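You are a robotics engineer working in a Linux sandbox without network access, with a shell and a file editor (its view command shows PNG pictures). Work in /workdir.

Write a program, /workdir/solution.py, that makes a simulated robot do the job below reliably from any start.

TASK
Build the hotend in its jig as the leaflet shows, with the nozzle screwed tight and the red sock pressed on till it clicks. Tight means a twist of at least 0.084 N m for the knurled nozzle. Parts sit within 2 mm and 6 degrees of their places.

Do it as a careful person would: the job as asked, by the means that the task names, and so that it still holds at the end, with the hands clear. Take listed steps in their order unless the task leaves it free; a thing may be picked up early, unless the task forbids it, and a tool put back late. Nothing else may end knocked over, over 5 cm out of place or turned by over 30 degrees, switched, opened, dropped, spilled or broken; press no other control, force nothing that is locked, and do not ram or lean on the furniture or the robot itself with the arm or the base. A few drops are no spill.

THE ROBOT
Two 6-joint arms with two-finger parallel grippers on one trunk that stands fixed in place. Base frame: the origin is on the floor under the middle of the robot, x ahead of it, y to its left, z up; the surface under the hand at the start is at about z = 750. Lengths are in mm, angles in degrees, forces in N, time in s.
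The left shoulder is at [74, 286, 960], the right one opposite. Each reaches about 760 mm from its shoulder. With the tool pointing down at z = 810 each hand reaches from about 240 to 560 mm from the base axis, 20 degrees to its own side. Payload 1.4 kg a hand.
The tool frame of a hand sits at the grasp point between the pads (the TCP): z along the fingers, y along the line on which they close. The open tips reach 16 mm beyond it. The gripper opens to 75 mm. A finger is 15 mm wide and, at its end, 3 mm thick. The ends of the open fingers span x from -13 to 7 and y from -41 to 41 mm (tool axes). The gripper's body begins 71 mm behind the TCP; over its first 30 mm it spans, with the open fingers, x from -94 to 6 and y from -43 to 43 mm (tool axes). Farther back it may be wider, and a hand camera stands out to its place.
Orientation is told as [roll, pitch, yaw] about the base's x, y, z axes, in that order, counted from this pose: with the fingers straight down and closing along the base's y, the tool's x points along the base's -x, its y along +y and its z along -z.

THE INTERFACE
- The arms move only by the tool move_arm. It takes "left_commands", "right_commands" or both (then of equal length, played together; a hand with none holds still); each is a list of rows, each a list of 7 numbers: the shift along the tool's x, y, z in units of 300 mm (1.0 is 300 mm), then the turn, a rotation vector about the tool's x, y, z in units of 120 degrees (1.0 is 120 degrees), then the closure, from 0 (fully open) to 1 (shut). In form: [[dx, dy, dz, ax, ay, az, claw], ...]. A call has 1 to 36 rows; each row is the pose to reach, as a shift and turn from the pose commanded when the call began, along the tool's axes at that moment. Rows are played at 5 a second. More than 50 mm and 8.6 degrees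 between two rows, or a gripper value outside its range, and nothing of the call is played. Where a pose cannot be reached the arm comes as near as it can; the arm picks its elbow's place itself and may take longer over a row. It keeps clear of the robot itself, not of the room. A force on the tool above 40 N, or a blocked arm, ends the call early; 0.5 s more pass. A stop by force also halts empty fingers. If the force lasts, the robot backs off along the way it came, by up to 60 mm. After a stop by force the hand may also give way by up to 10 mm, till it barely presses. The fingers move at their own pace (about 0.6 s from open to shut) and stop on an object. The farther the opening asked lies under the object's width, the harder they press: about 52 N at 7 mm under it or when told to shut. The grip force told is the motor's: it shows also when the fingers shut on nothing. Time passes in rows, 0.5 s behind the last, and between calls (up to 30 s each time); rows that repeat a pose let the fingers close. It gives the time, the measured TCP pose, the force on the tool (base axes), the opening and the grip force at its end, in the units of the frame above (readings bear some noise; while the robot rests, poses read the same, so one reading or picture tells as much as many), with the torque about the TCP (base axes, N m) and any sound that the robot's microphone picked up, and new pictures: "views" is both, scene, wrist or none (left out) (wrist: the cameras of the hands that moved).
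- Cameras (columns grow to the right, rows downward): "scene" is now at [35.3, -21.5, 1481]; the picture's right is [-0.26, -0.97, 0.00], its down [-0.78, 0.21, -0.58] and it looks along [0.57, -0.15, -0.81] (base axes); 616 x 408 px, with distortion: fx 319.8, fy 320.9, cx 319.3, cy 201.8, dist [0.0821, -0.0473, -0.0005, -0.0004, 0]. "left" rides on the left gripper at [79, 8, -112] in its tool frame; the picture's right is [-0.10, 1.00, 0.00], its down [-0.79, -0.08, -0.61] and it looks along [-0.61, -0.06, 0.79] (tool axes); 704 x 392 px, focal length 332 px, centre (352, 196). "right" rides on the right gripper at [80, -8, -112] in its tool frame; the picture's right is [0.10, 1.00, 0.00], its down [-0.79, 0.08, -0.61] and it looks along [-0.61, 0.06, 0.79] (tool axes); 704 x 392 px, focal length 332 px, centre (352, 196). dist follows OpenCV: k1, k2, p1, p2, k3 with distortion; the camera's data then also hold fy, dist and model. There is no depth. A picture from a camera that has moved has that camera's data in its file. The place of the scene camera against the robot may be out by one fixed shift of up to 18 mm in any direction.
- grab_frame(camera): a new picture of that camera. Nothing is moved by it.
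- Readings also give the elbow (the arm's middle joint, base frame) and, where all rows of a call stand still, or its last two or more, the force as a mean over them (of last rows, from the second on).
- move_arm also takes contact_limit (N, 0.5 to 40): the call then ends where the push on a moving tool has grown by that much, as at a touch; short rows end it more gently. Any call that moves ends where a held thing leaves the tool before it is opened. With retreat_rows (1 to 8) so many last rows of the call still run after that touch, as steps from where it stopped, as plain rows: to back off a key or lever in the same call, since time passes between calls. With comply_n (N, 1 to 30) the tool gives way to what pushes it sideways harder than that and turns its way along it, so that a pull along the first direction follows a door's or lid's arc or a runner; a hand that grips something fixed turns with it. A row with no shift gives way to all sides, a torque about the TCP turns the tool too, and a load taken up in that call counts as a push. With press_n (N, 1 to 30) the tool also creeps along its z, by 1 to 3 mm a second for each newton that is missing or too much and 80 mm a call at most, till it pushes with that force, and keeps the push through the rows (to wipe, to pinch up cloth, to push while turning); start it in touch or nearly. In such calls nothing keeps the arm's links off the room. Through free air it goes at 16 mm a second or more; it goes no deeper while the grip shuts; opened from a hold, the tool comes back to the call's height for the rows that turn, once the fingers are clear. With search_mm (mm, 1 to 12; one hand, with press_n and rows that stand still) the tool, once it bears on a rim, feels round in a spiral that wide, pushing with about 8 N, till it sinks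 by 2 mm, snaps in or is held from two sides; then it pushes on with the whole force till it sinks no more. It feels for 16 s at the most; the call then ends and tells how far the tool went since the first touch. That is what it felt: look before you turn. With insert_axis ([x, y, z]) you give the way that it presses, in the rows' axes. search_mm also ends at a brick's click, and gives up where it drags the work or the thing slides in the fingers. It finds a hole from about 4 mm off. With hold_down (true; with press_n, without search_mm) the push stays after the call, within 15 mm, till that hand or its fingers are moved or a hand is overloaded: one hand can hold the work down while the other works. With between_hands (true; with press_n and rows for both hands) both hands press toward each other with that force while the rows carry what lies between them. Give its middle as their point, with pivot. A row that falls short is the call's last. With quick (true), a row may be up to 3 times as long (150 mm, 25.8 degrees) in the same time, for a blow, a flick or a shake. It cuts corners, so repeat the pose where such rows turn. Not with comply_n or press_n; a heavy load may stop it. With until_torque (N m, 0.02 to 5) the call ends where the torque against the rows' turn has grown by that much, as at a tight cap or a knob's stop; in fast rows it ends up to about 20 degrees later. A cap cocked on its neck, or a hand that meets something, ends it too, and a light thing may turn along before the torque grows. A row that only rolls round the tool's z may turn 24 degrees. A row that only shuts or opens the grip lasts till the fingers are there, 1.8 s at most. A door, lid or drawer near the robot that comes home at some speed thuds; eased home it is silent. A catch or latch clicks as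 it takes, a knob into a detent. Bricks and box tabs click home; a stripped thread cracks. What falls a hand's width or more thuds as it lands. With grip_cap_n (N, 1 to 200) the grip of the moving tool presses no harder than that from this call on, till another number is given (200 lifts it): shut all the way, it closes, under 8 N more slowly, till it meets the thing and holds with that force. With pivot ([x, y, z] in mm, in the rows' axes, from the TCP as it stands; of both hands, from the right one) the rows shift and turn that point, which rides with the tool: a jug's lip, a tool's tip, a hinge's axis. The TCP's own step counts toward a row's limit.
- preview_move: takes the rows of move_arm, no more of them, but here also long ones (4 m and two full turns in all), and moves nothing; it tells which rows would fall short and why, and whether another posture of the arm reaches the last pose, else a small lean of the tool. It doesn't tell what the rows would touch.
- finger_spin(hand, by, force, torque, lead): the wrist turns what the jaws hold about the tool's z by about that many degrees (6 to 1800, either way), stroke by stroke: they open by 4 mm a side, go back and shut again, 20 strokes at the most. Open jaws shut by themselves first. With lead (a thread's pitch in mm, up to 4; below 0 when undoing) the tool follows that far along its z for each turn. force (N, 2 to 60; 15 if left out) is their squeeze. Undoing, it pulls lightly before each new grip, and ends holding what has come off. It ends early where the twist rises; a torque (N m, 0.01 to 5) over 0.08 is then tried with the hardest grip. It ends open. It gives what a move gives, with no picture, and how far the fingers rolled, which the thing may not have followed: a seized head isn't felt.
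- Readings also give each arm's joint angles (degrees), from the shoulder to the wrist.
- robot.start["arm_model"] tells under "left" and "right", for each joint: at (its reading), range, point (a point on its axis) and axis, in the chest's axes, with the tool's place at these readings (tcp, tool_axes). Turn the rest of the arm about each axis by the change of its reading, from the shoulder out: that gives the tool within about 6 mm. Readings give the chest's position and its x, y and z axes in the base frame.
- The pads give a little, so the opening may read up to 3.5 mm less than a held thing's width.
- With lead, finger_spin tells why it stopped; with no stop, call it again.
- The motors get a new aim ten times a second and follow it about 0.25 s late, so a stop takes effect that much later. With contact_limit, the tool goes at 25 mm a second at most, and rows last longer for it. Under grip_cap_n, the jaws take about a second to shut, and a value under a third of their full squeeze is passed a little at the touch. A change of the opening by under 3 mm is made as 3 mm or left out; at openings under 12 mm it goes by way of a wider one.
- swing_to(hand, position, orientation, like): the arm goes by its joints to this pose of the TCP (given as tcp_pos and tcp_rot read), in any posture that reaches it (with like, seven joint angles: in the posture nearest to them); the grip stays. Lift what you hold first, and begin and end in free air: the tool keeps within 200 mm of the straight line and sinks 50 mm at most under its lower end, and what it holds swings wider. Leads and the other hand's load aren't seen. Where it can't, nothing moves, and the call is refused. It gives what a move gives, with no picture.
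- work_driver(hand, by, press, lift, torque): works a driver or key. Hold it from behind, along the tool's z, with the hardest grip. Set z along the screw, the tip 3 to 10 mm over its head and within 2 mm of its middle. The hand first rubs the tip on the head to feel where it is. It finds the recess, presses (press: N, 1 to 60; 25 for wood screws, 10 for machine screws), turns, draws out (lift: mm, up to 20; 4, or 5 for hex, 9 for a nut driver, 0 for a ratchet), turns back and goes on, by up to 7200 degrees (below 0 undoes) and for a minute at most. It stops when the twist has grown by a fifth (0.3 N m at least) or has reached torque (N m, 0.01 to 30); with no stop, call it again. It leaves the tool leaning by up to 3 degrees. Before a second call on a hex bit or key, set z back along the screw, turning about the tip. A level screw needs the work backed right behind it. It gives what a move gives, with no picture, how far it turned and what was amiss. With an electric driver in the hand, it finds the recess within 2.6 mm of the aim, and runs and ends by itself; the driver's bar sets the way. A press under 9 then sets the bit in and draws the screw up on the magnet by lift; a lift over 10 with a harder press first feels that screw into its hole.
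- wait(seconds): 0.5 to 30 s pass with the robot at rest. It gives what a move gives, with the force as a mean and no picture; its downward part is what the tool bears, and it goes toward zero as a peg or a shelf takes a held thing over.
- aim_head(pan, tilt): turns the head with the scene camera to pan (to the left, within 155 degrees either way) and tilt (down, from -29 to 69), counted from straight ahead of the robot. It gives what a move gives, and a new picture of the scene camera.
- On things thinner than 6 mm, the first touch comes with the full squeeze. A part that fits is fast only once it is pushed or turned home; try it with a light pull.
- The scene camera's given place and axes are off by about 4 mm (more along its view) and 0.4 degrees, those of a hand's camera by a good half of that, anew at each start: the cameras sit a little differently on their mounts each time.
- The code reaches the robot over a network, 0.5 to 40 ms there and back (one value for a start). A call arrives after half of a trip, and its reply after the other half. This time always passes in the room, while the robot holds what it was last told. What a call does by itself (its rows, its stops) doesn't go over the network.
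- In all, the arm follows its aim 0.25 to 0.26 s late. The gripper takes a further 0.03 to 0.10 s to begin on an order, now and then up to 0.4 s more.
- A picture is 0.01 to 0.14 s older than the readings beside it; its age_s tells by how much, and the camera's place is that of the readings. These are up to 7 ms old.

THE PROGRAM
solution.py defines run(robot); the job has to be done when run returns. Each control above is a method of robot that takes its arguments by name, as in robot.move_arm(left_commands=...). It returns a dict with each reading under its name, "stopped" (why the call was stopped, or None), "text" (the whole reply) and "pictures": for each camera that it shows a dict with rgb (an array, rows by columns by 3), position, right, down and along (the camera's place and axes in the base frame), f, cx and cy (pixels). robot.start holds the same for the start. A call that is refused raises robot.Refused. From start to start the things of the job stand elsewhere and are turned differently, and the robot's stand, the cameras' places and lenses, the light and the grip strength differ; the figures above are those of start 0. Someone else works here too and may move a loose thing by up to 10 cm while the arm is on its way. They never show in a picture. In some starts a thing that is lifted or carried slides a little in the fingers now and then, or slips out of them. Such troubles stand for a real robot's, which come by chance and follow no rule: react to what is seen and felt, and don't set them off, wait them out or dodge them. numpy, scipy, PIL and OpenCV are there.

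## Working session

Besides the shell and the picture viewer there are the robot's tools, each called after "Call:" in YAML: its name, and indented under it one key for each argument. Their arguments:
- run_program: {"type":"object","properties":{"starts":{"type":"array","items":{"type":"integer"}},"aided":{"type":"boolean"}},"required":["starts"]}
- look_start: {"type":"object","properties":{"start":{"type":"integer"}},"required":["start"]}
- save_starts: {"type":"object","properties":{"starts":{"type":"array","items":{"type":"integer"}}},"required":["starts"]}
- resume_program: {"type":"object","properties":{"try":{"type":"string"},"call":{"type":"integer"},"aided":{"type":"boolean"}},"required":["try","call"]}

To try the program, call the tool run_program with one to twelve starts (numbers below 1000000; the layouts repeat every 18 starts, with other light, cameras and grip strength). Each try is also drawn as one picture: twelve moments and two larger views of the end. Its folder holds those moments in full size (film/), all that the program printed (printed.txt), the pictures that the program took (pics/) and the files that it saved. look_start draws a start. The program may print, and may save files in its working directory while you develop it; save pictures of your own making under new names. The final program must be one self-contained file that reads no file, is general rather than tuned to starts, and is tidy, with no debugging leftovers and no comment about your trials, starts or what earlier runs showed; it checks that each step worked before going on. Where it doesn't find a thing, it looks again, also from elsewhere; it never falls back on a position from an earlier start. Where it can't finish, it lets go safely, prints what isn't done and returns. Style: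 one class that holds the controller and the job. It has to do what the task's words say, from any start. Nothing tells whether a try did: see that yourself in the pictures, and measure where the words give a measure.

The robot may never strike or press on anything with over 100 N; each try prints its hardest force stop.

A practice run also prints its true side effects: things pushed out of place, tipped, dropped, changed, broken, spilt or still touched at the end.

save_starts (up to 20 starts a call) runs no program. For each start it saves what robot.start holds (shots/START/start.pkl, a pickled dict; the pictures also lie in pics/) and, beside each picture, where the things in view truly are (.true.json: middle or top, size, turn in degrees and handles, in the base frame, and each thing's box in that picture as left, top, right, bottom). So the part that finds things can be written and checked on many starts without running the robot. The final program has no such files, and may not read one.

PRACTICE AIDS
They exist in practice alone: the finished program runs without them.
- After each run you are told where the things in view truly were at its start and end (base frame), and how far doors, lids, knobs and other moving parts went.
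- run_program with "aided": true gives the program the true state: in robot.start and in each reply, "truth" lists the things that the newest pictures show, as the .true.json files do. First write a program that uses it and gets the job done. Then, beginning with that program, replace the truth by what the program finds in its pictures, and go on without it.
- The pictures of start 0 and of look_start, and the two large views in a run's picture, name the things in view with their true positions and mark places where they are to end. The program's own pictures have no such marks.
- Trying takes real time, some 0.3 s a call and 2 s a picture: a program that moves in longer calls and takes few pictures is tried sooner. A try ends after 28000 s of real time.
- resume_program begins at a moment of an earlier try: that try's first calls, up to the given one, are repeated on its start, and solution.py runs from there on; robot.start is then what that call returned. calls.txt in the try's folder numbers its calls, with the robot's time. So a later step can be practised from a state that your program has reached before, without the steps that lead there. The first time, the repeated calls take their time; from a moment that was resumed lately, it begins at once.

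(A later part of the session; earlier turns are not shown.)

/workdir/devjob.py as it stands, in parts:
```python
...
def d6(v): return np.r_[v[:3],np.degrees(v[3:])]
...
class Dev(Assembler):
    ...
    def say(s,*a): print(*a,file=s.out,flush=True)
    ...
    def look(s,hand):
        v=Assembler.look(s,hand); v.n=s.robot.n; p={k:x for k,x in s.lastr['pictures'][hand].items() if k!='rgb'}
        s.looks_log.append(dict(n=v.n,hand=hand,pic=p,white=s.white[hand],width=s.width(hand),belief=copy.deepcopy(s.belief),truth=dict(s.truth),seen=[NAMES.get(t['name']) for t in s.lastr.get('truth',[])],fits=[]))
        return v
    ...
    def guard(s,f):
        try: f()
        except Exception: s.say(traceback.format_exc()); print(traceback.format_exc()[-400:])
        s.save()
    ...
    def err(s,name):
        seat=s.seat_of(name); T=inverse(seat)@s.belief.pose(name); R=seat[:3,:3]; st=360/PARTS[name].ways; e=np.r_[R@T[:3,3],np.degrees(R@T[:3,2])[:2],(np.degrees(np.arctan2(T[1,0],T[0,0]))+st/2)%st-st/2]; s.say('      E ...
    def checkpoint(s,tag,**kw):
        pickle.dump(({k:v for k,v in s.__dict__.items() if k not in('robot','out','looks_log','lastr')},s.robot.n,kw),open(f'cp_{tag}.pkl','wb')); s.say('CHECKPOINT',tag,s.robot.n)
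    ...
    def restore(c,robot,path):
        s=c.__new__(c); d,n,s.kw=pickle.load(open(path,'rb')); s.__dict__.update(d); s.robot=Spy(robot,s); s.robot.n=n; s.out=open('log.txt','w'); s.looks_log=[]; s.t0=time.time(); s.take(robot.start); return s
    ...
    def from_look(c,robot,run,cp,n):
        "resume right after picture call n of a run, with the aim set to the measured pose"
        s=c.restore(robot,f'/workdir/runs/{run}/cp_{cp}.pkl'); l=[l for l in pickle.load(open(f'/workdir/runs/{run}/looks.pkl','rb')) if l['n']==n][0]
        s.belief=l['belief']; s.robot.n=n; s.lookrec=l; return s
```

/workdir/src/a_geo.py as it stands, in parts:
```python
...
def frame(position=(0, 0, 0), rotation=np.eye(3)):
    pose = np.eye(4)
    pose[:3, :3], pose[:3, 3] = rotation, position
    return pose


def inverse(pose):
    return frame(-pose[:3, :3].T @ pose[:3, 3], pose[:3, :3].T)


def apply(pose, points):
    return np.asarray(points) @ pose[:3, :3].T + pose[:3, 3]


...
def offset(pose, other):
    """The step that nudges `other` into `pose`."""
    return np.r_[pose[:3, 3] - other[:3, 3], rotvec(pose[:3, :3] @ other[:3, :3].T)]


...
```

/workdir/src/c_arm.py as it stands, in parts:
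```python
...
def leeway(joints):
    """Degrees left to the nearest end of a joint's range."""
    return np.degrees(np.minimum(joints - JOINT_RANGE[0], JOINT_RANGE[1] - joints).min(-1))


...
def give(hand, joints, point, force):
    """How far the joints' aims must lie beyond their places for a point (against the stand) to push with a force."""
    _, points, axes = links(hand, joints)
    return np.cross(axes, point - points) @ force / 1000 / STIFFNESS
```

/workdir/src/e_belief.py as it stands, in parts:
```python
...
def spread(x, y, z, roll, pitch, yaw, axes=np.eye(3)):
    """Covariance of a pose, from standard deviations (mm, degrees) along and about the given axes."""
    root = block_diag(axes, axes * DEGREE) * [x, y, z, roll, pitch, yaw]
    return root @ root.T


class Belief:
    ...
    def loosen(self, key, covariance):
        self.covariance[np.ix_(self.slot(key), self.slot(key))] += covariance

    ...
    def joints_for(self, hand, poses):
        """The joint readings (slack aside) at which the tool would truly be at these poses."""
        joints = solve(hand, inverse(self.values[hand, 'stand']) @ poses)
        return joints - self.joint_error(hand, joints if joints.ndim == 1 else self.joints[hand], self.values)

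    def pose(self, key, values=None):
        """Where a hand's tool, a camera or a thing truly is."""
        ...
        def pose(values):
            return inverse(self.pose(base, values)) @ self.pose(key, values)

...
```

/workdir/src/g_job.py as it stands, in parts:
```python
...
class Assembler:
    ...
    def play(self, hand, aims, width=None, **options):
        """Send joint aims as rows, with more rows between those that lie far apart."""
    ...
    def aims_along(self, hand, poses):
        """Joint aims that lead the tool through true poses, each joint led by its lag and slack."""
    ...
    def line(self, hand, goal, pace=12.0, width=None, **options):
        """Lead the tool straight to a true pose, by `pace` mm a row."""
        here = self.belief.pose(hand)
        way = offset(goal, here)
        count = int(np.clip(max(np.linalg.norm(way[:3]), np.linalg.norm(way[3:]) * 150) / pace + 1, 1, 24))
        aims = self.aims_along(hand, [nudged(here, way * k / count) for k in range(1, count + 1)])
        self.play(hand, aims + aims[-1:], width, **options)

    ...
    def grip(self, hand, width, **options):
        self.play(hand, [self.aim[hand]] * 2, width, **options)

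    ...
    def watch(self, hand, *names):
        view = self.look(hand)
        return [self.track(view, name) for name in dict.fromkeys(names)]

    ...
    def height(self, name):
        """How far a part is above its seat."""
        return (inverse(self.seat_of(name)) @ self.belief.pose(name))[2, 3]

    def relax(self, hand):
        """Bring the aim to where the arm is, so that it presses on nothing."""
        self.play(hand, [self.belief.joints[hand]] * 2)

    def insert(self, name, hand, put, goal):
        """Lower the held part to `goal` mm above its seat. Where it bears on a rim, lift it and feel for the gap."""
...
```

Call:
resume_program:
  try: "020_start0"
  call: 280
  aided: true

```text
start 0: the program ran to its end; ended at 419 s after 13 calls; force stops 0; side effects: he heater is still touched; picture: runs/021_start0/film.png
truly, at the start (base frame, mm): hotend jig middle [517.0, -348.0, 772.0], turned -83.0 degrees; finned cooler middle [503.0, -191.0, 778.0], turned -74.0 degrees; fan shroud middle [535.0, -112.0, 767.0], turned -86.0 degrees; small fan middle [531.0, -55.0, 769.0], turned -86.0 degrees; insulator ring middle [512.0, -6.0, 759.0], turned -86.0 degrees; heater core middle [564.0, 15.0, 762.0], turned 80.0 degrees; knurled nozzle middle [506.0, 57.0, 776.0], turned -86.0 degrees; silicone sock middle [538.0, 87.0, 765.0], turned -86.0 degrees; battery cell middle [510.0, 190.0, 759.0], turned 0.0 degrees; hotend tray middle [531.0, -50.0, 763.0], turned -86.0 degrees; battery cell middle [520.0, 225.0, 759.0], turned 0.0 degrees; test fan middle [619.0, 140.0, 792.0], turned to 0.0 degrees (shut 0.0, open 360.0); leaflet middle [676.0, -315.0, 919.0], turned -90.0 degrees; pasted board middle [525.0, 300.0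, 756.0], turned -86.0 degrees
truly, at the end (base frame, mm): hotend jig middle [517.0, -348.0, 772.0], turned -83.0 degrees; finned cooler middle [526.0, -347.0, 791.0], turned -83.0 degrees; fan shroud middle [519.0, -348.0, 795.0], turned -83.0 degrees; small fan middle [506.0, -349.0, 800.0], turned -82.0 degrees; insulator ring middle [527.0, -346.0, 816.0], turned -116.0 degrees; heater core middle [527.0, -346.0, 825.0], turned 58.0 degrees; knurled nozzle middle [527.0, -346.0, 830.0], turned 126.0 degrees; silicone sock middle [532.0, 57.0, 765.0], turned -89.0 degrees; soldering iron cord middle [606.0, -478.0, 756.0]; leaflet middle [676.0, -315.0, 919.0], turned -90.0 degrees; soldering iron middle [625.0, -540.0, 789.0], turned -90.0 degrees; iron rest middle [600.0, -540.0, 774.0], turned -90.0 degrees; hotend tray middle [529.0, -49.0, 763.0], turned -87.0 degrees; rough bracket middle [520.0, 420.0, 771.0], turned -90.0 degrees; reflow hot plate start button middle [552.0, 475.0, 778.0], slid to -0.0 (shut 0.0, open 3.0); pasted board middle [525.0, 300.0, 756.0], turned -86.0 degrees
truly, parts that move: test fan turns from 0 (shut) to 360 (open) degrees: 0 at the start, 0 to 0 on the way, 0 at the end; reflow hot plate start button slides from 0 (shut) to 3 (open) mm: -0 at the start, -0 to -0 on the way, -0 at the end; insert press knob slides from 0 (shut) to 75 (open) mm: -0 at the start, -0 to -0 on the way, -0 at the end; bench power supply output button slides from 0 (shut) to 3 (open) mm: -0 at the start, -0 to -0 on the way, -0 at the end; bench power supply volts dial turns from 0 (shut) to 180 (open) degrees: 0 at the start, 0 to 0 on the way, 0 at the end; bench power supply power switch turns from -7 (shut) to 7 (open) degrees: -7 at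 the start, -7 to -7 on the way, -7 at the end
calls 293 looks 5 real 285 cpu 8
```

```bash
cd /workdir; cat runs/021_start0/log.txt | cut -c1-420 | grep -v "^left_\|^chest\|^head pan" | head -90
```

```text
#281 t=344 swing r [ 543.8 -349.3  890.9] ypr=[-9.1 -6.3  0.8] F=[-11   1  -3] w=75.0 g=0  
#282 t=346 move_ r [ 538.7 -353.6  873.6] ypr=[-10.2  -4.    0.2] F=[ 4  0 -2] w=33.0 g=0  
   #283 nozzle 0.43 moved [ 0.5 -0.3  0.2  0.1  0.1 -0. ] vs truth [-3.  -3.3 -1. ] yaw -112.5/-135.0 tilt 2.3/0
   #283 core 0.65 moved [-0.  -0.1 -0.  -0.1 -0.  -0. ] vs truth [-1.7 -3.1 -0.7] yaw -112.5/69.0 tilt 2.4/0
   #283 jig 0.72 moved [-0.  0.  0.  0.  0. -0.] vs truth [-1.8 -3.3  0.5] yaw -82.6/-83.0 tilt 0.1/0
#284 t=349 move_ r [ 523.2 -351.3  854.5] ypr=[-10.4  -1.   -0.1] F=[ 8 -2  1] w=23.0 g=0  
#285 t=350 move_ r [ 521.  -349.4  857.2] ypr=[-9.9 -0.4  0.2] F=[-6  0  0] w=23.0 g=0  
#286 t=351 move_ r [ 521.  -350.1  854.7] ypr=[-9.9 -0.1 -0.2] F=[0 0 2] w=23.0 g=0  
   #287 nozzle 0.51 moved [-0.  -0.1  0.  -0.1  0.   0.1] vs truth [-3.  -3.4 -1. ] yaw -112.5/-135.0 tilt 2.3/0
   #287 core 0.53 moved [-0.   0.  -0.   0.  -0.1  0. ] vs truth [-1.7 -3.2 -0.7] yaw -112.5/69.0 tilt 2.4/0
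   #287 jig 0.65 moved [-0.   0.1 -0.   0.  -0.   0. ] vs truth [-1.9 -3.2  0.5] yaw -82.5/-83.0 tilt 0.1/0
      ERR nozzle [-0.3 -0.   5.9 -2.2 -0.   0. ]
CHECKPOINT spin 287
#288 t=378 finge r [ 518.4 -353.6  843.6] ypr=[-129.3   -1.    -1.4] F=[1 1 0] w=19.5 g=12 {'by': 360, 'force': 15, 'lead': 1.0} the arm has no room for the strokes fingers rolled: 103.0 strokes: 5 stopped: the arm has no room for the strokes
TEXT time: 378.1
right_tcp_pos: [522.0, -352.6, 844.9]
right_tcp_rot: [-1.0, 0.4, -129.1]
right_force: [1.1, 0.9, -0.3]
right_torque: [-0.03, -0.02, 0.0]
right_width: 19.5
right_finger_force: 12.5
right_joint angles: [-11.6, 43.7, 0.0, 75.4, 61.7, 89.2, 117.5]
right_elbow: [258.2, -341.0, 1150.9]
fingers rolled: 103.0
strokes: 5
stopped: the arm has no room for the strokes ['stopped', 'text', 'time', 'left_tcp_pos', 'left_tcp_rot', 'left_force', 'left_torque', 'left_width', 'left_finger_force', 'left_joint angles', 'left_elbow', 'right_tcp_pos', 'right_tcp_rot', 'right_force', 'right_torque', 'right_width', 'right_finger_force', 'right_joint angles', 'right_elbow', 'chest position', 'chest axes', 'head pan, tilt', 'fingers rolled', 'strokes'
   #289 nozzle 0.53 moved [-0. -0.  0. -0.  0.  0.] vs truth [-3.1 -3.5  0. ] yaw -112.4/125.0 tilt 2.2/0
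   #289 core 0.48 moved [-0.2 -0.1  0.1 -0.  -0.1 -0.1] vs truth [-2.1 -3.4 -0.6] yaw -112.5/73.0 tilt 2.5/0
   #289 jig 0.64 moved [-0.1 -0.   0.   0.  -0.   0.1] vs truth [-2.1 -3.3  0.5] yaw -82.5/-83.0 tilt 0.1/0
      ERR nozzle [-0.1 -0.1  4.8 -2.2 -0.   0. ]
TRUTH {'name': 'knurled nozzle', 'centre': [525.0, -347.0, 829.0], 'size': [13.0, 13.0, 44.0], 'yaw': 125.0, 'tilt': 0, 'foot_top_z': [807.0, 851.0]} {'name': 'hotend jig', 'centre': [517.0, -348.0, 772.0], 'size': [90.0, 70.0, 45.0], 'yaw': -83.0, 'tilt': 0, 'foot_top_z': [750.0, 795.0]}
#290 t=402 finge r [ 516.4 -357.1  835.6] ypr=[-129.8   -1.4   -2. ] F=[ 4 -1  0] w=18.0 g=14 {'by': 720, 'force': 15, 'lead': 1.0} the arm has no room for the strokes fingers rolled: 3.0 strokes: 3 stopped: the arm has no room for the strokes
TEXT time: 402.4
right_tcp_pos: [519.2, -356.4, 837.1]
right_tcp_rot: [-1.7, -0.1, -129.6]
right_force: [3.6, -0.7, 0.1]
right_torque: [-0.02, 0.04, 0.01]
right_width: 18.0
right_finger_force: 13.9
right_joint angles: [-12.1, 44.5, 0.0, 75.6, 61.5, 89.2, 117.5]
right_elbow: [261.0, -343.0, 1148.0]
fingers rolled: 3.0
strokes: 3
stopped: the arm has no room for the strokes ['stopped', 'text', 'time', 'left_tcp_pos', 'left_tcp_rot', 'left_force', 'left_torque', 'left_width', 'left_finger_force', 'left_joint angles', 'left_elbow', 'right_tcp_pos', 'right_tcp_rot', 'right_force', 'right_torque', 'right_width', 'right_finger_force', 'right_joint angles', 'right_elbow', 'chest position', 'chest axes', 'head pan, tilt', 'fingers rolled', 'strokes'
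   #291 nozzle 0.59 moved [-0.1 -0.   0.5 -0.  -0.  -0. ] vs truth [-3.1 -3.6 -0.7] yaw -112.5/126.0 tilt 2.2/0
   #291 core 0.55 moved [-0.  -0.1  0.1  0.   0.   0.1] vs truth [-2.1 -3.6 -0.7] yaw -112.4/68.0 tilt 2.4/2
   #291 jig 0.63 moved [-0.1  0.  -0.  -0.  -0.  -0. ] vs truth [-2.2 -3.4  0.5] yaw -82.5/-83.0 tilt 0.1/0
      ERR nozzle [-0.2 -0.   4.8 -2.2  0.  -0. ]
TRUTH {'name': 'knurled nozzle', 'centre': [525.0, -347.0, 829.0], 'size': [13.0, 13.0, 44.0], 'yaw': 126.0, 'tilt': 0, 'foot_top_z': [807.0, 851.0]} {'name': 'hotend jig', 'centre': [517.0, -348.0, 772.0], 'size': [90.0, 70.0, 45.0], 'yaw': -83.0, 'tilt': 0, 'foot_top_z': [750.0, 795.0]}
#292 t=419 finge r [ 513.6 -358.7  831.5] ypr=[-129.9   -2.    -2.2] F=[ 1 -1  1] w=0.0 g=9 {'by': 1800, 'force': 15, 'lead': 1.0, 'torque': 0.1} the grip shut on nothing fingers rolled: 0.0 strokes: 0 stopped: the grip shut on nothing
TEXT time: 419.1
right_tcp_pos: [516.5, -358.3, 833.2]
right_tcp_rot: [-1.9, -0.7, -129.7]
right_force: [0.5, -0.5, 1.2]
right_mean force: [0.69, -0.68, 0.79]
right_torque: [0.02, -0.02, 0.01]
right_width: 0.0
right_finger_force: 9.0
right_joint angles: [-12.2, 44.6, 0.0, 76.3, 61.2, 89.7, 117.5]
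right_elbow: [261.0, -343.8, 1148.1]
fingers rolled: 0.0
strokes: 0
stopped: the grip shut on nothing ['stopped', 'text', 'time', 'left_tcp_pos', 'left_tcp_rot', 'left_force', 'left_mean force', 'left_torque', 'left_width', 'left_finger_force', 'left_joint angles', 'left_elbow', 'right_tcp_pos', 'right_tcp_rot', 'right_force', 'right_mean force', 'right_torque', 'right_width', 'right_finger_force', 'right_joint angles', 'right_elbow', 'chest position', 'chest axes', 'head pan, tilt',
   #293 nozzle 0.31 moved [0. 0. 0. 0. 0. 0.] vs truth [-5.3 -4.6 -2.1] yaw -112.4/126.0 tilt 2.2/2
   #293 core 0.28 moved [0. 0. 0. 0. 0. 0.] vs truth [-5.2 -4.5 -1.7] yaw -112.4/58.0 tilt 2.4/2
   #293 jig 0.51 moved [-0.   0.3 -0.   0.  -0.  -0. ] vs truth [-2.2 -3.1  0.5] yaw -82.5/-83.0 tilt 0.1/0
      ERR nozzle [-0.2 -0.   4.8 -2.2  0.  -0. ]
TRUTH {'name': 'knurled nozzle', 'centre': [527.0, -346.0, 830.0], 'size': [13.0, 13.0, 44.0], 'yaw': 126.0, 'tilt': 2, 'foot_top_z': [808.0, 852.0]} {'name': 'hotend jig', 'centre': [517.0, -348.0, 772.0], 'size': [90.0, 70.0, 45.0], 'yaw': -83.0, 'tilt': 0, 'foot_top_z': [750.0, 795.0]}
```

```bash
cd /workdir
cat > solution.py <<'E'
import sys; sys.path.insert(0,'/workdir')
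from devjob import *
def run(robot):
    j=Dev.restore(robot,'/workdir/runs/021_start0/cp_spin.pkl')
    def main():
        h='right'; name='nozzle'
        def at(yaw,up=0): return hand_pose(apply(j.belief.pose(name),[0,0,34.5+up]),yaw,0)@frame([1,0,3.5-16])
        j.say([(y,int(leeway(j.belief.joints_for(h,at(y))))) for y in range(-150,151,15)])
        def go(y0,y1,press=0,**kw):
            aims=j.aims_along(h,[at(y) for y in np.linspace(y0,y1,int(abs(y1-y0)/6)+2)[1:]])
            P=apply(inverse(j.belief.values[h,'stand']),apply(j.belief.pose(name),[0,0,34.5]))
            aims=[a+give(h,a,P,-Z*press) for a in aims]
            j.play(h,aims+aims[-1:],**kw)
            j.say('    off',d6(offset(j.belief.pose(h),at(y1))),'lag',np.degrees(j.aim[h]-j.belief.joints[h]).round(2).tolist(),'tq',j.reply[h+'_torque'])
        y=-10
        for k in range(16):
            go(y,70); j.line(h,at(70)); j.grip(h,0,grip_cap_n=15)
            go(70,-100,2,until_torque=0.1); y=np.degrees(np.arctan2(-j.belief.pose(h)[1,0],-j.belief.pose(h)[0,0])); stop=j.reply['stopped']
            j.relax(h); j.grip(h,22)
            j.belief.loosen(name,spread(.1,.1,1,.1,.1,.1)); j.watch(h,name,'core','jig'); j.err(name); j.say('TRUTH',j.truth[name]['centre'],j.truth[name]['yaw'],j.truth[name]['tilt'],j.truth['jig']['yaw'],j.truth['cooler']['yaw'],j.truth['cooler']['centre'])
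            j.checkpoint(f'stroke{k}',y=y)
            if stop and j.height(name)<1.5: break
    j.guard(main)
E
```

```text
(no output)
```

Call:
resume_program:
  try: "021_start0"
  call: 287
  aided: true

```text
start 0: the program ran to its end; ended at 714 s after 112 calls; force stops 0; side effects: none; picture: runs/022_start0/film.png
truly, at the start (base frame, mm): hotend jig middle [517.0, -348.0, 772.0], turned -83.0 degrees; finned cooler middle [503.0, -191.0, 778.0], turned -74.0 degrees; fan shroud middle [535.0, -112.0, 767.0], turned -86.0 degrees; small fan middle [531.0, -55.0, 769.0], turned -86.0 degrees; insulator ring middle [512.0, -6.0, 759.0], turned -86.0 degrees; heater core middle [564.0, 15.0, 762.0], turned 80.0 degrees; knurled nozzle middle [506.0, 57.0, 776.0], turned -86.0 degrees; silicone sock middle [538.0, 87.0, 765.0], turned -86.0 degrees; battery cell middle [510.0, 190.0, 759.0], turned 0.0 degrees; hotend tray middle [531.0, -50.0, 763.0], turned -86.0 degrees; battery cell middle [520.0, 225.0, 759.0], turned 0.0 degrees; test fan middle [619.0, 140.0, 792.0], turned to 0.0 degrees (shut 0.0, open 360.0); leaflet middle [676.0, -315.0, 919.0], turned -90.0 degrees; pasted board middle [525.0, 300.0, 756.0], turned -86.0 degrees
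truly, at the end (base frame, mm): hotend jig middle [517.0, -348.0, 772.0], turned -83.0 degrees; finned cooler middle [525.0, -347.0, 793.0], turned -91.0 degrees; fan shroud middle [518.0, -347.0, 798.0], turned -91.0 degrees; small fan middle [505.0, -347.0, 802.0], turned -91.0 degrees; insulator ring middle [524.0, -347.0, 818.0], turned -133.0 degrees; heater core middle [524.0, -347.0, 827.0], turned 42.0 degrees; knurled nozzle middle [524.0, -347.0, 827.0], turned -161.0 degrees; silicone sock middle [532.0, 57.0, 765.0], turned -89.0 degrees; leaflet middle [676.0, -315.0, 919.0], turned -90.0 degrees; soldering iron cord middle [606.0, -478.0, 756.0]; soldering iron middle [625.0, -540.0, 789.0], turned -90.0 degrees; iron rest middle [600.0, -540.0, 774.0], turned -90.0 degrees; hotend tray middle [529.0, -49.0, 763.0], turned -87.0 degrees; rough bracket middle [520.0, 420.0, 771.0], turned -90.0 degrees; reflow hot plate start button middle [552.0, 475.0, 778.0], slid to -0.0 (shut 0.0, open 3.0); pasted board middle [525.0, 300.0, 756.0], turned -86.0 degrees
truly, parts that move: test fan turns from 0 (shut) to 360 (open) degrees: 0 at the start, 0 to 0 on the way, 0 at the end; reflow hot plate start button slides from 0 (shut) to 3 (open) mm: -0 at the start, -0 to -0 on the way, -0 at the end; insert press knob slides from 0 (shut) to 75 (open) mm: -0 at the start, -0 to -0 on the way, -0 at the end
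calls 399 looks 16 real 1394 cpu 31
```

```bash
cd /workdir; grep -v "CHECKP\|   #" runs/022_start0/log.txt | sed 's/  */ /g' | cut -c1-230 | awk 'NR<22' ; echo ...; grep -A1 "until_torque" runs/022_start0/log.txt | grep -v "^--" | sed 's/  */ /g; s/.*g=[0-9]* {[^}]*}//' | cut -c1-150 | paste - - ; grep TRUTH runs/022_start0/log.txt
```

```text
[(-150, -21), (-135, -5), (-120, 9), (-105, 23), (-90, 21), (-75, 18), (-60, 16), (-45, 13), (-30, 11), (-15, 9), (0, 9), (15, 10), (30, 12), (45, 15), (60, 18), (75, 20), (90, 23), (105, 11), (120, -4), (135, -20), (150, -36)]
#288 t=354 move_ r [ 520.5 -349.7 852.4] ypr=[70.3 -0.3 0.3] F=[7 0 0] w=23.0 g=0 
 off [-0.8 1.7 -1.6 0.4 0.3 0.3] lag [0.18, -0.97, 0.32, -0.49, 0.09, -0.23] tq [-0.02, 0.05, 0.0]
#289 t=355 move_ r [ 520.2 -351.6 854. ] ypr=[70. 0.1 0.1] F=[ 1 0 -1] w=23.0 g=0 
#290 t=357 move_ r [ 520.8 -351.6 855.8] ypr=[70. 0.1 -0.1] F=[ 0 0 -1] w=12.5 g=15 {'grip_cap_n': 15} 
#291 t=365 move_ r [ 521.7 -349.4 854.4] ypr=[-99.9 -0. 0.3] F=[10 -2 1] w=12.5 g=15 {'until_torque': 0.1} 
 off [ 0.1 0.2 0.5 -0.1 -0.3 0.1] lag [-0.26, 0.05, 0.39, 0.06, 0.81, 0.48] tq [0.11, 0.03, 0.06]
#292 t=366 move_ r [ 521.2 -348.8 854.3] ypr=[-99.9 0.1 0.3] F=[0 0 0] w=12.5 g=15 
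#293 t=367 move_ r [ 521.2 -349.2 854.3] ypr=[-99.9 0.1 0.3] F=[0 0 0] w=21.5 g=0 
 ERR nozzle [-0.1 0. 5.5 -2.3 -0. -0. ]
TRUTH [525.0, -347.0, 829.0] 56.0 0 -83.0 -84.0 [525.0, -347.0, 790.0]
#295 t=376 move_ r [ 519.9 -350.4 853.3] ypr=[70.3 -0.3 0.2] F=[11 -1 1] w=21.5 g=0 
 off [-1.4 0.9 -0.2 0.3 0.1 0.3] lag [0.26, -0.52, -0.19, -0.1, 0.06, -0.11] tq [-0.04, 0.07, -0.05]
#296 t=377 move_ r [ 519. -350.7 852.8] ypr=[70. 0.1 0.3] F=[-6 0 -1] w=21.5 g=0 
#297 t=378 move_ r [ 521. -350.6 854.2] ypr=[70.1 0.2 0. ] F=[-8 0 0] w=12.5 g=13 {'grip_cap_n': 15} 
#298 t=388 move_ r [ 521.5 -349.6 854.2] ypr=[-99.9 -0.1 0.2] F=[ 8 -2 2] w=12.5 g=12 {'until_torque': 0.1} 
 off [-0.2 -0. 0.8 -0. -0.2 0.1] lag [-0.22, 0.04, 0.47, -0.08, 0.85, 0.54] tq [0.09, 0.07, 0.08]
#299 t=388 move_ r [ 521.6 -348.9 854.2] ypr=[-99.9 0.2 0.2] F=[-1 1 0] w=12.5 g=13 
#300 t=389 move_ r [ 521.7 -348.8 854.2] ypr=[-99.9 0.2 0.2] F=[1 0 0] w=21.5 g=0 
 ERR nozzle [-0. 0. 5. -2.2 -0. -0. ]
TRUTH [525.0, -347.0, 829.0] -114.0 0 -83.0 -84.0 [525.0, -347.0, 790.0]
...
 	 off [ 0.1 0.2 0.5 -0.1 -0.3 0.1] lag [-0.26, 0.05, 0.39, 0.06, 0.81, 0.48] tq [0.11, 0.03, 0.06]
 	 off [-0.2 -0. 0.8 -0. -0.2 0.1] lag [-0.22, 0.04, 0.47, -0.08, 0.85, 0.54] tq [0.09, 0.07, 0.08]
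 	 off [-0.2 0.2 -1.7 0. 0.1 0.4] lag [-0.24, -0.46, 0.8, -0.22, 0.86, 0.73] tq [0.0, 0.02, 0.06]
 	 off [-0.5 -0.1 0.5 -0.1 -0.3 0. ] lag [-0.21, 0.23, 0.09, 0.2, 0.82, 0.44] tq [0.06, -0.07, 0.04]
 	 off [-0.1 0.2 -2. 0. -0.1 0.2] lag [-0.24, -0.25, 0.34, 0.21, 0.88, 0.62] tq [0.01, 0.06, 0.07]
 	 off [-0.1 1.3 0.4 0.1 -0.2 0.1] lag [-0.35, 0.02, 0.39, -0.01, 0.95, 0.4] tq [0.03, -0.01, 0.06]
 	 off [-0.1 -0.8 1.7 -0.1 -0.1 0.3] lag [-0.15, -0.1, 0.97, -0.47, 0.77, 0.79] tq [0.0, -0.02, 0.04]
 	 off [ 0.3 -0.5 -1.6 -0. -0.2 0. ] lag [-0.17, -0.24, 0.42, 0.2, 0.78, 0.47] tq [0.01, 0.07, 0.05]
 	 off [-0.1 -1.7 0.7 -0.2 0.1 0.3] lag [-0.11, -0.45, 1.38, -0.76, 0.57, 0.84] tq [-0.01, -0.03, 0.08]
 	 off [-0.3 -2.3 1.2 -0.4 -0.3 0. ] lag [-0.07, 0.15, 0.43, -0.02, 0.48, 0.57] tq [0.06, 0.11, 0.06]
 	 off [ 0.3 -1. -0.6 -0.1 -0. 0. ] lag [-0.16, -0.38, 0.93, -0.3, 0.66, 0.48] tq [0.09, -0.03, 0.02]
 	 off [ 0.2 -1.2 -1.5 -0.1 0.1 0.3] lag [-0.14, -0.61, 1.14, -0.38, 0.66, 0.8] tq [0.03, -0.05, 0.06]
 	 off [-0. -1.5 -1.7 -0.4 0. 0.6] lag [-0.18, -0.52, 0.97, -0.22, 0.44, 1.06] tq [-0.04, -0.03, 0.09]
 	 off [ 0.1 -1.1 -1.7 -0.5 -0.2 0.7] lag [-0.26, -0.27, 0.53, 0.18, 0.4, 1.08] tq [-0.07, 0.01, 0.12]
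 	 off [ 0.3 -0.6 -0.8 -0.2 0. 0.5] lag [-0.24, -0.54, 1.16, -0.4, 0.62, 0.91] tq [-0.05, -0.01, 0.07]
 	 off [-0.4 -0.6 0.7 -0.3 -0.3 0.6] lag [-0.24, 0.06, 0.46, -0.01, 0.56, 1.0] tq [-0.06, 0.1, 0.12]
TRUTH [525.0, -347.0, 829.0] 56.0 0 -83.0 -84.0 [525.0, -347.0, 790.0]
TRUTH [525.0, -347.0, 829.0] -114.0 0 -83.0 -84.0 [525.0, -347.0, 790.0]
TRUTH [525.0, -347.0, 828.0] 77.0 0 -83.0 -84.0 [525.0, -347.0, 790.0]
TRUTH [525.0, -347.0, 828.0] -91.0 0 -83.0 -84.0 [525.0, -347.0, 790.0]
TRUTH [525.0, -347.0, 827.0] 100.0 0 -83.0 -84.0 [525.0, -347.0, 790.0]
TRUTH [525.0, -347.0, 827.0] -70.0 0 -83.0 -84.0 [525.0, -347.0, 790.0]
TRUTH [525.0, -347.0, 826.0] 123.0 0 -83.0 -84.0 [525.0, -347.0, 790.0]
TRUTH [525.0, -347.0, 826.0] -46.0 0 -83.0 -84.0 [525.0, -347.0, 790.0]
TRUTH [525.0, -347.0, 826.0] 147.0 0 -83.0 -84.0 [525.0, -347.0, 790.0]
TRUTH [525.0, -347.0, 825.0] -23.0 0 -83.0 -84.0 [525.0, -347.0, 790.0]
TRUTH [525.0, -347.0, 825.0] 168.0 0 -83.0 -84.0 [525.0, -347.0, 790.0]
TRUTH [525.0, -347.0, 824.0] -2.0 0 -83.0 -84.0 [525.0, -347.0, 790.0]
TRUTH [525.0, -347.0, 824.0] -134.0 0 -83.0 -84.0 [525.0, -347.0, 790.0]
TRUTH [525.0, -347.0, 824.0] -145.0 0 -83.0 -84.0 [525.0, -347.0, 790.0]
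TRUTH [525.0, -347.0, 824.0] -149.0 0 -83.0 -84.0 [525.0, -347.0, 790.0]
TRUTH [524.0, -347.0, 827.0] -161.0 0 -83.0 -91.0 [525.0, -347.0, 793.0]
```

```bash
cd /workdir; grep "CHECKPOINT stroke1[12]" runs/022_start0/log.txt
cat > solution.py <<'E'
import sys; sys.path.insert(0,'/workdir')
from devjob import *
def run(robot):
    j=Dev.restore(robot,'/workdir/runs/022_start0/cp_stroke11.pkl')
    def main():
        h='right'; name='nozzle'
        def at(yaw,up=0): return hand_pose(apply(j.belief.pose(name),[0,0,34.5+up]),yaw,0)@frame([1,0,3.5-16])
        def go(y0,y1,press=0,step=6,**kw):
            aims=j.aims_along(h,[at(y) for y in np.linspace(y0,y1,int(abs(y1-y0)/step)+2)[1:]])
            P=apply(inverse(j.belief.values[h,'stand']),apply(j.belief.pose(name),[0,0,34.5]))
            aims=[a+give(h,a,P,-Z*press) for a in aims]
            j.play(h,aims+aims[-1:],**kw)
            j.say('    off',d6(offset(j.belief.pose(h),at(y1))),'lag',np.degrees(j.aim[h]-j.belief.joints[h]).round(2).tolist(),'tq',j.reply[h+'_torque'])
        def tell():
            j.look(h); j.say('TRUTH',j.truth[name]['centre'],j.truth[name]['yaw'],j.truth[name]['tilt'],j.truth['jig']['yaw'],j.truth['cooler']['yaw'],j.truth['cooler']['centre'],j.truth['jig']['centre'])
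        go(-100,70); j.line(h,at(70)); j.grip(h,0,grip_cap_n=200)
        go(70,-20,5); tell(); j.checkpoint('near')
        go(-20,-80,5,2,until_torque=0.1); tell()
        y=np.degrees(np.arctan2(-j.belief.pose(h)[1,0],-j.belief.pose(h)[0,0]))
        for k in range(10):
            go(y,y-4,5,1); y-=4; tell()
    j.guard(main)
E
```

```text
CHECKPOINT stroke11 371
CHECKPOINT stroke12 378
```

Call:
resume_program:
  try: "022_start0"
  call: 371
  aided: true

```text
start 0: the program ran to its end; ended at 659 s after 27 calls; force stops 0; side effects: he nozzle is still touched; picture: runs/023_start0/film.png
truly, at the start (base frame, mm): hotend jig middle [517.0, -348.0, 772.0], turned -83.0 degrees; finned cooler middle [503.0, -191.0, 778.0], turned -74.0 degrees; fan shroud middle [535.0, -112.0, 767.0], turned -86.0 degrees; small fan middle [531.0, -55.0, 769.0], turned -86.0 degrees; insulator ring middle [512.0, -6.0, 759.0], turned -86.0 degrees; heater core middle [564.0, 15.0, 762.0], turned 80.0 degrees; knurled nozzle middle [506.0, 57.0, 776.0], turned -86.0 degrees; silicone sock middle [538.0, 87.0, 765.0], turned -86.0 degrees; battery cell middle [510.0, 190.0, 759.0], turned 0.0 degrees; hotend tray middle [531.0, -50.0, 763.0], turned -86.0 degrees; battery cell middle [520.0, 225.0, 759.0], turned 0.0 degrees; test fan middle [619.0, 140.0, 792.0], turned to 0.0 degrees (shut 0.0, open 360.0); leaflet middle [676.0, -315.0, 919.0], turned -90.0 degrees; pasted board middle [525.0, 300.0, 756.0], turned -86.0 degrees
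truly, at the end (base frame, mm): hotend jig middle [517.0, -348.0, 772.0], turned -83.0 degrees; finned cooler middle [525.0, -347.0, 790.0], turned -84.0 degrees; fan shroud middle [518.0, -348.0, 795.0], turned -83.0 degrees; small fan middle [505.0, -349.0, 799.0], turned -83.0 degrees; insulator ring middle [525.0, -347.0, 815.0], turned -130.0 degrees; heater core middle [525.0, -347.0, 824.0], turned 40.0 degrees; knurled nozzle middle [525.0, -347.0, 824.0], turned 178.0 degrees; silicone sock middle [532.0, 57.0, 765.0], turned -89.0 degrees; leaflet middle [676.0, -315.0, 919.0], turned -90.0 degrees; soldering iron cord middle [606.0, -478.0, 756.0]; soldering iron middle [625.0, -540.0, 789.0], turned -90.0 degrees; iron rest middle [600.0, -540.0, 774.0], turned -90.0 degrees; hotend tray middle [529.0, -49.0, 763.0], turned -87.0 degrees; rough bracket middle [520.0, 420.0, 771.0], turned -90.0 degrees; reflow hot plate start button middle [552.0, 475.0, 778.0], slid to -0.0 (shut 0.0, open 3.0); pasted board middle [525.0, 300.0, 756.0], turned -86.0 degrees
truly, parts that move: test fan turns from 0 (shut) to 360 (open) degrees: 0 at the start, 0 to 0 on the way, 0 at the end; reflow hot plate start button slides from 0 (shut) to 3 (open) mm: -0 at the start, -0 to -0 on the way, -0 at the end; insert press knob slides from 0 (shut) to 75 (open) mm: -0 at the start, -0 to -0 on the way, -0 at the end
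calls 398 looks 12 real 176 cpu 5
```

```bash
cd /workdir; grep -v "CHECKP\|   #" runs/023_start0/log.txt | sed 's/  */ /g' | cut -c1-250
```

```text
#372 t=623 move_ r [ 520.5 -348.2 850.2] ypr=[70.1 -0. 0.4] F=[7 0 1] w=21.5 g=0 
 off [-0.8 1.4 -0.9 0.2 0.5 0.1] lag [0.16, -1.31, 1.0, -0.95, -0.08, -0.42] tq [0.01, 0.06, 0.0]
#373 t=624 move_ r [ 519.6 -349.8 850.9] ypr=[70.3 -0.1 0.1] F=[1 1 0] w=21.5 g=0 
#374 t=625 move_ r [ 520. -350.2 851.2] ypr=[70.2 -0.2 0. ] F=[2 0 0] w=12.0 g=51 {'grip_cap_n': 200} 
#375 t=629 move_ r [ 521.2 -349.7 849.4] ypr=[-19.6 -0.5 -0.1] F=[-6 1 0] w=12.0 g=52 
 off [ 0.9 -1.3 -1.7 -0.2 -0.4 0.4] lag [-0.24, 1.01, 0.29, -0.5, 0.59, 0.85] tq [0.06, -0.03, 0.07]
TRUTH [525.0, -346.0, 824.0] -90.0 1 -83.0 -84.0 [525.0, -347.0, 790.0] [517.0, -348.0, 772.0]
#377 t=640 move_ r [ 521.4 -349.7 849.3] ypr=[-79.5 -0.2 0.2] F=[ 5 -2 5] w=12.0 g=52 {'until_torque': 0.1} 
 off [ 0.4 -1.9 -1.8 -0.2 -0.2 0.5] lag [-0.11, 0.58, 1.13, -0.25, 0.63, 1.03] tq [0.05, -0.11, 0.09]
TRUTH [525.0, -347.0, 824.0] -150.0 1 -83.0 -84.0 [525.0, -347.0, 790.0] [517.0, -348.0, 772.0]
#379 t=642 move_ r [ 521.4 -350. 849.5] ypr=[-82.8 -0.3 0.2] F=[ 6 -1 6] w=12.0 g=52 
 off [ 0.3 -2.2 -1.7 -0.3 -0.3 0.7] lag [-0.08, 0.62, 1.11, -0.15, 0.64, 1.22] tq [0.01, -0.07, 0.12]
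TRUTH [525.0, -347.0, 824.0] -153.0 1 -83.0 -84.0 [525.0, -347.0, 790.0] [517.0, -348.0, 772.0]
#381 t=644 move_ r [ 521. -349.9 849.3] ypr=[-86.7 -0.4 0.4] F=[ 4 -1 4] w=12.0 g=52 
 off [-0. -2.2 -1.9 -0.4 -0.4 0.8] lag [-0.12, 0.88, 0.83, 0.32, 0.59, 1.31] tq [0.0, -0.1, 0.15]
TRUTH [525.0, -347.0, 824.0] -156.0 1 -83.0 -84.0 [525.0, -347.0, 790.0] [517.0, -348.0, 772.0]
#383 t=645 move_ r [ 521.2 -348.9 849.2] ypr=[-90.6 -0.5 0.2] F=[-4 -1 3] w=12.0 g=52 
 off [-0.1 -1.2 -1.9 -0.5 -0.2 0.9] lag [0.3, 0.76, 0.85, 0.16, 0.26, 1.19] tq [0.07, -0.13, 0.18]
TRUTH [525.0, -347.0, 824.0] -159.0 1 -83.0 -84.0 [525.0, -347.0, 790.0] [517.0, -348.0, 772.0]
#385 t=647 move_ r [ 521.6 -349.8 849.2] ypr=[-94.6 -0.6 0.2] F=[4 0 3] w=12.0 g=52 
 off [ 0.2 -2. -1.9 -0.6 -0.1 0.9] lag [-0.24, 0.5, 1.34, -0.07, 0.35, 1.29] tq [-0.03, -0.05, 0.14]
TRUTH [525.0, -347.0, 824.0] -163.0 1 -83.0 -84.0 [525.0, -347.0, 790.0] [517.0, -348.0, 772.0]
#387 t=649 move_ r [ 521.2 -350.1 849.1] ypr=[-98.5 -0.6 0.2] F=[4 0 5] w=12.0 g=52 
 off [-0.1 -2.4 -2.1 -0.6 -0.1 1. ] lag [-0.16, 0.57, 1.6, 0.14, 0.36, 1.46] tq [-0.01, -0.07, 0.16]
TRUTH [525.0, -347.0, 824.0] -166.0 1 -83.0 -84.0 [525.0, -347.0, 790.0] [517.0, -348.0, 772.0]
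#389 t=651 move_ r [ 520.9 -349.2 849. ] ypr=[-102.4 -0.5 0.3] F=[ 5 -2 5] w=12.0 g=52 
 off [-0.4 -1.5 -2.2 -0.6 -0.2 1.1] lag [0.26, 0.75, 1.6, 0.43, 0.19, 1.44] tq [-0.02, -0.1, 0.15]
TRUTH [525.0, -347.0, 824.0] -169.0 0 -83.0 -84.0 [525.0, -347.0, 790.0] [517.0, -348.0, 772.0]
#391 t=653 move_ r [ 521.2 -349.4 849.2] ypr=[-106.3 -0.5 0.4] F=[ 6 -2 4] w=12.0 g=52 
 off [-0.3 -1.6 -1.9 -0.6 -0.2 1.2] lag [0.25, 0.73, 0.95, 0.47, 0.19, 1.54] tq [0.02, -0.09, 0.18]
TRUTH [525.0, -347.0, 824.0] -173.0 0 -83.0 -84.0 [525.0, -347.0, 790.0] [517.0, -348.0, 772.0]
#393 t=655 move_ r [ 521.2 -349.6 849.4] ypr=[-110.4 -0.5 0.6] F=[ 8 -4 4] w=12.0 g=52 
 off [-0.3 -1.8 -1.8 -0.7 -0.4 1.1] lag [0.22, 0.9, 0.68, 0.8, 0.17, 1.47] tq [-0.06, 0.06, 0.21]
TRUTH [525.0, -347.0, 824.0] -176.0 0 -83.0 -84.0 [525.0, -347.0, 790.0] [517.0, -348.0, 772.0]
#395 t=657 move_ r [ 521.2 -349.5 849.1] ypr=[-114.4 -0.5 0.6] F=[ 5 -2 5] w=12.0 g=52 
 off [-0.4 -1.7 -2. -0.7 -0.3 1.1] lag [0.25, 0.88, 0.67, 0.88, 0.15, 1.46] tq [-0.05, -0.08, 0.2]
TRUTH [525.0, -347.0, 824.0] -179.0 0 -83.0 -84.0 [525.0, -347.0, 790.0] [517.0, -348.0, 772.0]
#397 t=659 move_ r [ 521.1 -349.5 849.1] ypr=[-118.1 -0.5 0.3] F=[ 2 -1 5] w=12.0 g=52 
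 off [-0.7 -1.6 -2.1 -0.6 0.1 1.4] lag [0.25, 0.5, 1.34, 0.32, 0.14, 1.78] tq [-0.06, -0.1, 0.2]
TRUTH [525.0, -347.0, 824.0] 178.0 0 -83.0 -84.0 [525.0, -347.0, 790.0] [517.0, -348.0, 772.0]
```

```bash
cd /workdir; python3 - <<'E'
s=open('solution.py').read()
a=s.index("        go(-100,70); j.line"); b=s.index("    j.guard")
s=s[:a]+'''        j.relax(h); j.grip(h,22); go(-118,70); j.line(h,at(70)); tell(); j.grip(h,0,grip_cap_n=200)
        y=70
        for k in range(12):
            go(y,y-10,5,2); y-=10; tell()
'''+s[b:]
s=s.replace("j=Dev.restore(robot,'/workdir/runs/022_start0/cp_stroke11.pkl')","j=Dev.from_look(robot,'023_start0','near',398); j.aim['right']=j.belief.joints['right']+np.radians([0.25, 0.5, 1.34, 0.32, 0.14, 1.78])")
open('solution.py','w').write(s)
E
```

```text
(no output)
```

Call:
resume_program:
  try: "023_start0"
  call: 398
  aided: true

```text
start 0: the program ran to its end; ended at 697 s after 30 calls; force stops 0; side effects: he heater is still touched; he nozzle is still touched; picture: runs/024_start0/film.png
truly, at the start (base frame, mm): hotend jig middle [517.0, -348.0, 772.0], turned -83.0 degrees; finned cooler middle [503.0, -191.0, 778.0], turned -74.0 degrees; fan shroud middle [535.0, -112.0, 767.0], turned -86.0 degrees; small fan middle [531.0, -55.0, 769.0], turned -86.0 degrees; insulator ring middle [512.0, -6.0, 759.0], turned -86.0 degrees; heater core middle [564.0, 15.0, 762.0], turned 80.0 degrees; knurled nozzle middle [506.0, 57.0, 776.0], turned -86.0 degrees; silicone sock middle [538.0, 87.0, 765.0], turned -86.0 degrees; battery cell middle [510.0, 190.0, 759.0], turned 0.0 degrees; hotend tray middle [531.0, -50.0, 763.0], turned -86.0 degrees; battery cell middle [520.0, 225.0, 759.0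], turned 0.0 degrees; test fan middle [619.0, 140.0, 792.0], turned to 0.0 degrees (shut 0.0, open 360.0); leaflet middle [676.0, -315.0, 919.0], turned -90.0 degrees; pasted board middle [525.0, 300.0, 756.0], turned -86.0 degrees
truly, at the end (base frame, mm): hotend jig middle [517.0, -348.0, 772.0], turned -83.0 degrees; finned cooler middle [525.0, -347.0, 790.0], turned -84.0 degrees; fan shroud middle [518.0, -348.0, 795.0], turned -84.0 degrees; small fan middle [506.0, -349.0, 799.0], turned -84.0 degrees; insulator ring middle [525.0, -346.0, 815.0], turned -147.0 degrees; heater core middle [525.0, -346.0, 824.0], turned 17.0 degrees; knurled nozzle middle [525.0, -347.0, 824.0], turned 108.0 degrees; silicone sock middle [532.0, 57.0, 765.0], turned -89.0 degrees; leaflet middle [676.0, -315.0, 919.0], turned -90.0 degrees; soldering iron cord middle [606.0, -478.0, 756.0]; soldering iron middle [625.0, -540.0, 789.0], turned -90.0 degrees; iron rest middle [600.0, -540.0, 774.0], turned -90.0 degrees; hotend tray middle [529.0, -49.0, 763.0], turned -87.0 degrees; rough bracket middle [520.0, 420.0, 771.0], turned -90.0 degrees; reflow hot plate start button middle [552.0, 475.0, 778.0], slid to -0.0 (shut 0.0, open 3.0); pasted board middle [525.0, 300.0, 756.0], turned -86.0 degrees
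truly, parts that move: test fan turns from 0 (shut) to 360 (open) degrees: 0 at the start, 0 to 0 on the way, 0 at the end; reflow hot plate start button slides from 0 (shut) to 3 (open) mm: -0 at the start, -0 to -0 on the way, -0 at the end
calls 428 looks 13 real 136 cpu 5
```

```bash
cd /workdir; grep -v "CHECKP\|   #" runs/024_start0/log.txt | sed 's/  */ /g; s/move_ r//; s/ypr=//; s/ \[525.0, -34[67].0, 824.0\]//' | cut -c1-150 | tail -37 | paste - - - | cut -c1-260
```

```text
#404 t=671  [ 520.7 -348.8 850.6] [70.3 0.2 -0. ] F=[6 0 0] w=12.0 g=52 {'grip_cap_n': 200} 	#405 t=673  [ 522.2 -348.6 848.7] [61.2 -0. 0.3] F=[3 0 4] w=12.0 g=52 	 off [ 1.3 0.7 -2.3 0. 0.3 1.2] lag [-0.33, 1.54, 0.91, -0.6, -1.17, 1.49] tq [-0.08, 0.02, 0.1
TRUTH 176.0 0 -83.0 -84.0 [525.0, -347.0, 790.0] [517.0, -348.0, 772.0]	#407 t=675  [ 521.6 -349.5 848.6] [51.5 0.3 -0.2] F=[-7 0 3] w=12.0 g=52 	 off [ 1.3 0.1 -2.6 -0.3 0. 1.5] lag [-0.47, 1.98, -0.01, -0.07, -0.73, 1.72] tq [-0.03, 0.01, 0.21]
TRUTH 172.0 0 -83.0 -84.0 [525.0, -347.0, 790.0] [517.0, -348.0, 772.0]	#409 t=677  [ 521.9 -349.5 847.7] [41.4 0.1 -0.1] F=[-4 1 5] w=12.0 g=52 	 off [ 1.4 -0.3 -3.5 -0.2 0. 1.4] lag [-0.39, 2.69, 0.08, -0.23, -1.34, 1.68] tq [-0.08, 0.01, 0.18]
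TRUTH 170.0 0 -83.0 -84.0 [525.0, -347.0, 790.0] [517.0, -348.0, 772.0]	#411 t=679  [ 522.1 -349.9 847. ] [31.5 0.1 0. ] F=[-6 0 6] w=12.0 g=52 	 off [ 1.6 -0.8 -4.1 -0. 0.1 1.5] lag [-0.32, 3.21, 0.44, -0.56, -1.74, 1.83] tq [-0.08, 0.05, 0.18]
TRUTH 168.0 0 -83.0 -84.0 [525.0, -347.0, 790.0] [517.0, -348.0, 772.0]	#413 t=681  [ 521.9 -350.2 848. ] [21.4 0.2 -0.5] F=[2 0 4] w=12.0 g=52 	 off [ 1.6 -0.8 -3.2 -0.4 -0. 1.4] lag [-0.43, 1.73, 0.32, -0.46, -0.4, 1.66] tq [0.08, 0.13, 0.26]
TRUTH 166.0 0 -83.0 -84.0 [525.0, -347.0, 790.0] [517.0, -348.0, 772.0]	#415 t=684  [ 521.1 -350.3 847.6] [11. -0.2 0. ] F=[-8 0 2] w=12.0 g=52 	 off [ 1. -1.4 -3.6 0.1 -0.2 1. ] lag [-0.18, 2.15, -0.52, -0.01, -0.41, 1.5] tq [-0.04, 0.06, 0.17]
TRUTH 164.0 0 -83.0 -84.0 [525.0, -347.0, 790.0] [517.0, -348.0, 772.0]	#417 t=686  [ 522.1 -350.4 847. ] [ 0.9 -0.1 -0.3] F=[2 0 7] w=12.0 g=52 	 off [ 1.7 -1.6 -4.1 -0.3 -0. 0.9] lag [-0.28, 2.8, 0.62, -0.75, 0.07, 1.31] tq [0.16, 0.14, 0.12]
TRUTH 157.0 0 -83.0 -84.0 [525.0, -347.0, 790.0] [517.0, -348.0, 772.0]	#419 t=688  [ 521.3 -350. 848.4] [-9.4 -0.3 -0.2] F=[ 3 -2 3] w=12.0 g=52 	 off [ 1.3 -1.5 -2.8 -0.3 -0.3 0.6] lag [-0.25, 0.7, 0.65, 0.01, -0.37, 1.02] tq [-0.01, 0.01, 0.1]
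TRUTH 147.0 0 -83.0 -84.0 [525.0, -347.0, 790.0] [517.0, -348.0, 772.0]	#421 t=690  [ 522. -349.9 848.5] [-19.3 -0.6 -0.1] F=[10 -2 6] w=12.0 g=52 	 off [ 1.7 -1.5 -2.6 -0.3 -0.5 0.7] lag [-0.27, 0.91, 0.3, -0.28, -0.23, 1.1] tq [0.06, 0.1, 0.16]
TRUTH 137.0 1 -83.0 -84.0 [525.0, -347.0, 790.0] [517.0, -348.0, 772.0]	#423 t=692  [ 521.8 -350.3 848.2] [-29.2 -0.5 -0. ] F=[ 7 -1 6] w=12.0 g=52 	 off [ 1.4 -1.9 -2.9 -0.3 -0.4 0.8] lag [-0.21, 0.71, 0.62, -0.43, -0.01, 1.26] tq [0.04, -0.04, 0.14]
TRUTH 127.0 1 -83.0 -84.0 [525.0, -347.0, 790.0] [517.0, -348.0, 772.0]	#425 t=694  [ 521.8 -350. 848.3] [-39.1 -0.3 -0. ] F=[ 6 -1 5] w=12.0 g=52 	 off [ 1.2 -1.8 -2.8 -0.2 -0.2 0.9] lag [-0.21, 0.33, 1.34, -0.85, 0.19, 1.34] tq [0.02, -0.07, 0.14]
TRUTH 117.0 1 -83.0 -84.0 [525.0, -347.0, 790.0] [517.0, -348.0, 772.0]	#427 t=697  [ 521.2 -349.8 848.2] [-49.2 -0.5 -0.1] F=[3 0 3] w=12.0 g=52 	 off [ 0.8 -1.9 -3. -0.4 -0.3 0.8] lag [-0.26, 0.72, 0.62, -0.27, 0.12, 1.2] tq [0.05, -0.1, 0.15]
TRUTH 108.0 1 -83.0 -84.0 [525.0, -347.0, 790.0] [517.0, -348.0, 772.0]		
```

```bash
cd /workdir; grep -n "^#41[3579]" runs/024_start0/log.txt | cut -c1-400; cat runs/024_start0/printed.txt | tail -5; tail -20 runs/024_start0/calls.txt | head -12; grep -il "crack\|click\|thud" runs/0*/log.txt
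```

```text
20:#413 t=681 move_ r [ 521.9 -350.2  848. ] ypr=[21.4  0.2 -0.5] F=[2 0 4] w=12.0 g=52  
23:#415 t=684 move_ r [ 521.1 -350.3  847.6] ypr=[11.  -0.2  0. ] F=[-8  0  2] w=12.0 g=52  
26:#417 t=686 move_ r [ 522.1 -350.4  847. ] ypr=[ 0.9 -0.1 -0.3] F=[2 0 7] w=12.0 g=52  
29:#419 t=688 move_ r [ 521.3 -350.   848.4] ypr=[-9.4 -0.3 -0.2] F=[ 3 -2  3] w=12.0 g=52  
calls 428 looks 13 real 136 cpu 5
409 677.1 s move_arm
410 677.1 s grab_frame
411 679.3 s move_arm
412 679.3 s grab_frame
413 681.4 s move_arm
414 681.5 s grab_frame
415 683.6 s move_arm
416 683.6 s grab_frame
417 685.8 s move_arm
418 685.8 s grab_frame
419 687.9 s move_arm
420 687.9 s grab_frame
```

```bash
cd /workdir; cp runs/023_start0/cp_near.pkl runs/024_start0/; python3 - <<'E'
s=open('solution.py').read()
a=s.index("        j.relax(h); j.grip(h,22); go(-118"); b=s.index("    j.guard")
s=s[:a]+'''        y=20
        for k in range(4):
            go(y,y-10,5,2); j.say('KEYS',[k for k in j.reply if not k.startswith(('left_','right_t','right_j'))],[l for l in j.reply['text'].split('\\n') if not l.startswith(('right_t','right_j'))]); y-=10; tell()
'''+s[b:]
s=s.replace("'023_start0','near',398","'024_start0','near',414").replace("[0.25, 0.5, 1.34, 0.32, 0.14, 1.78]","[-0.43, 1.73, 0.32, -0.46, -0.4, 1.66]")
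open('solution.py','w').write(s)
E
```

```text
(no output)
```

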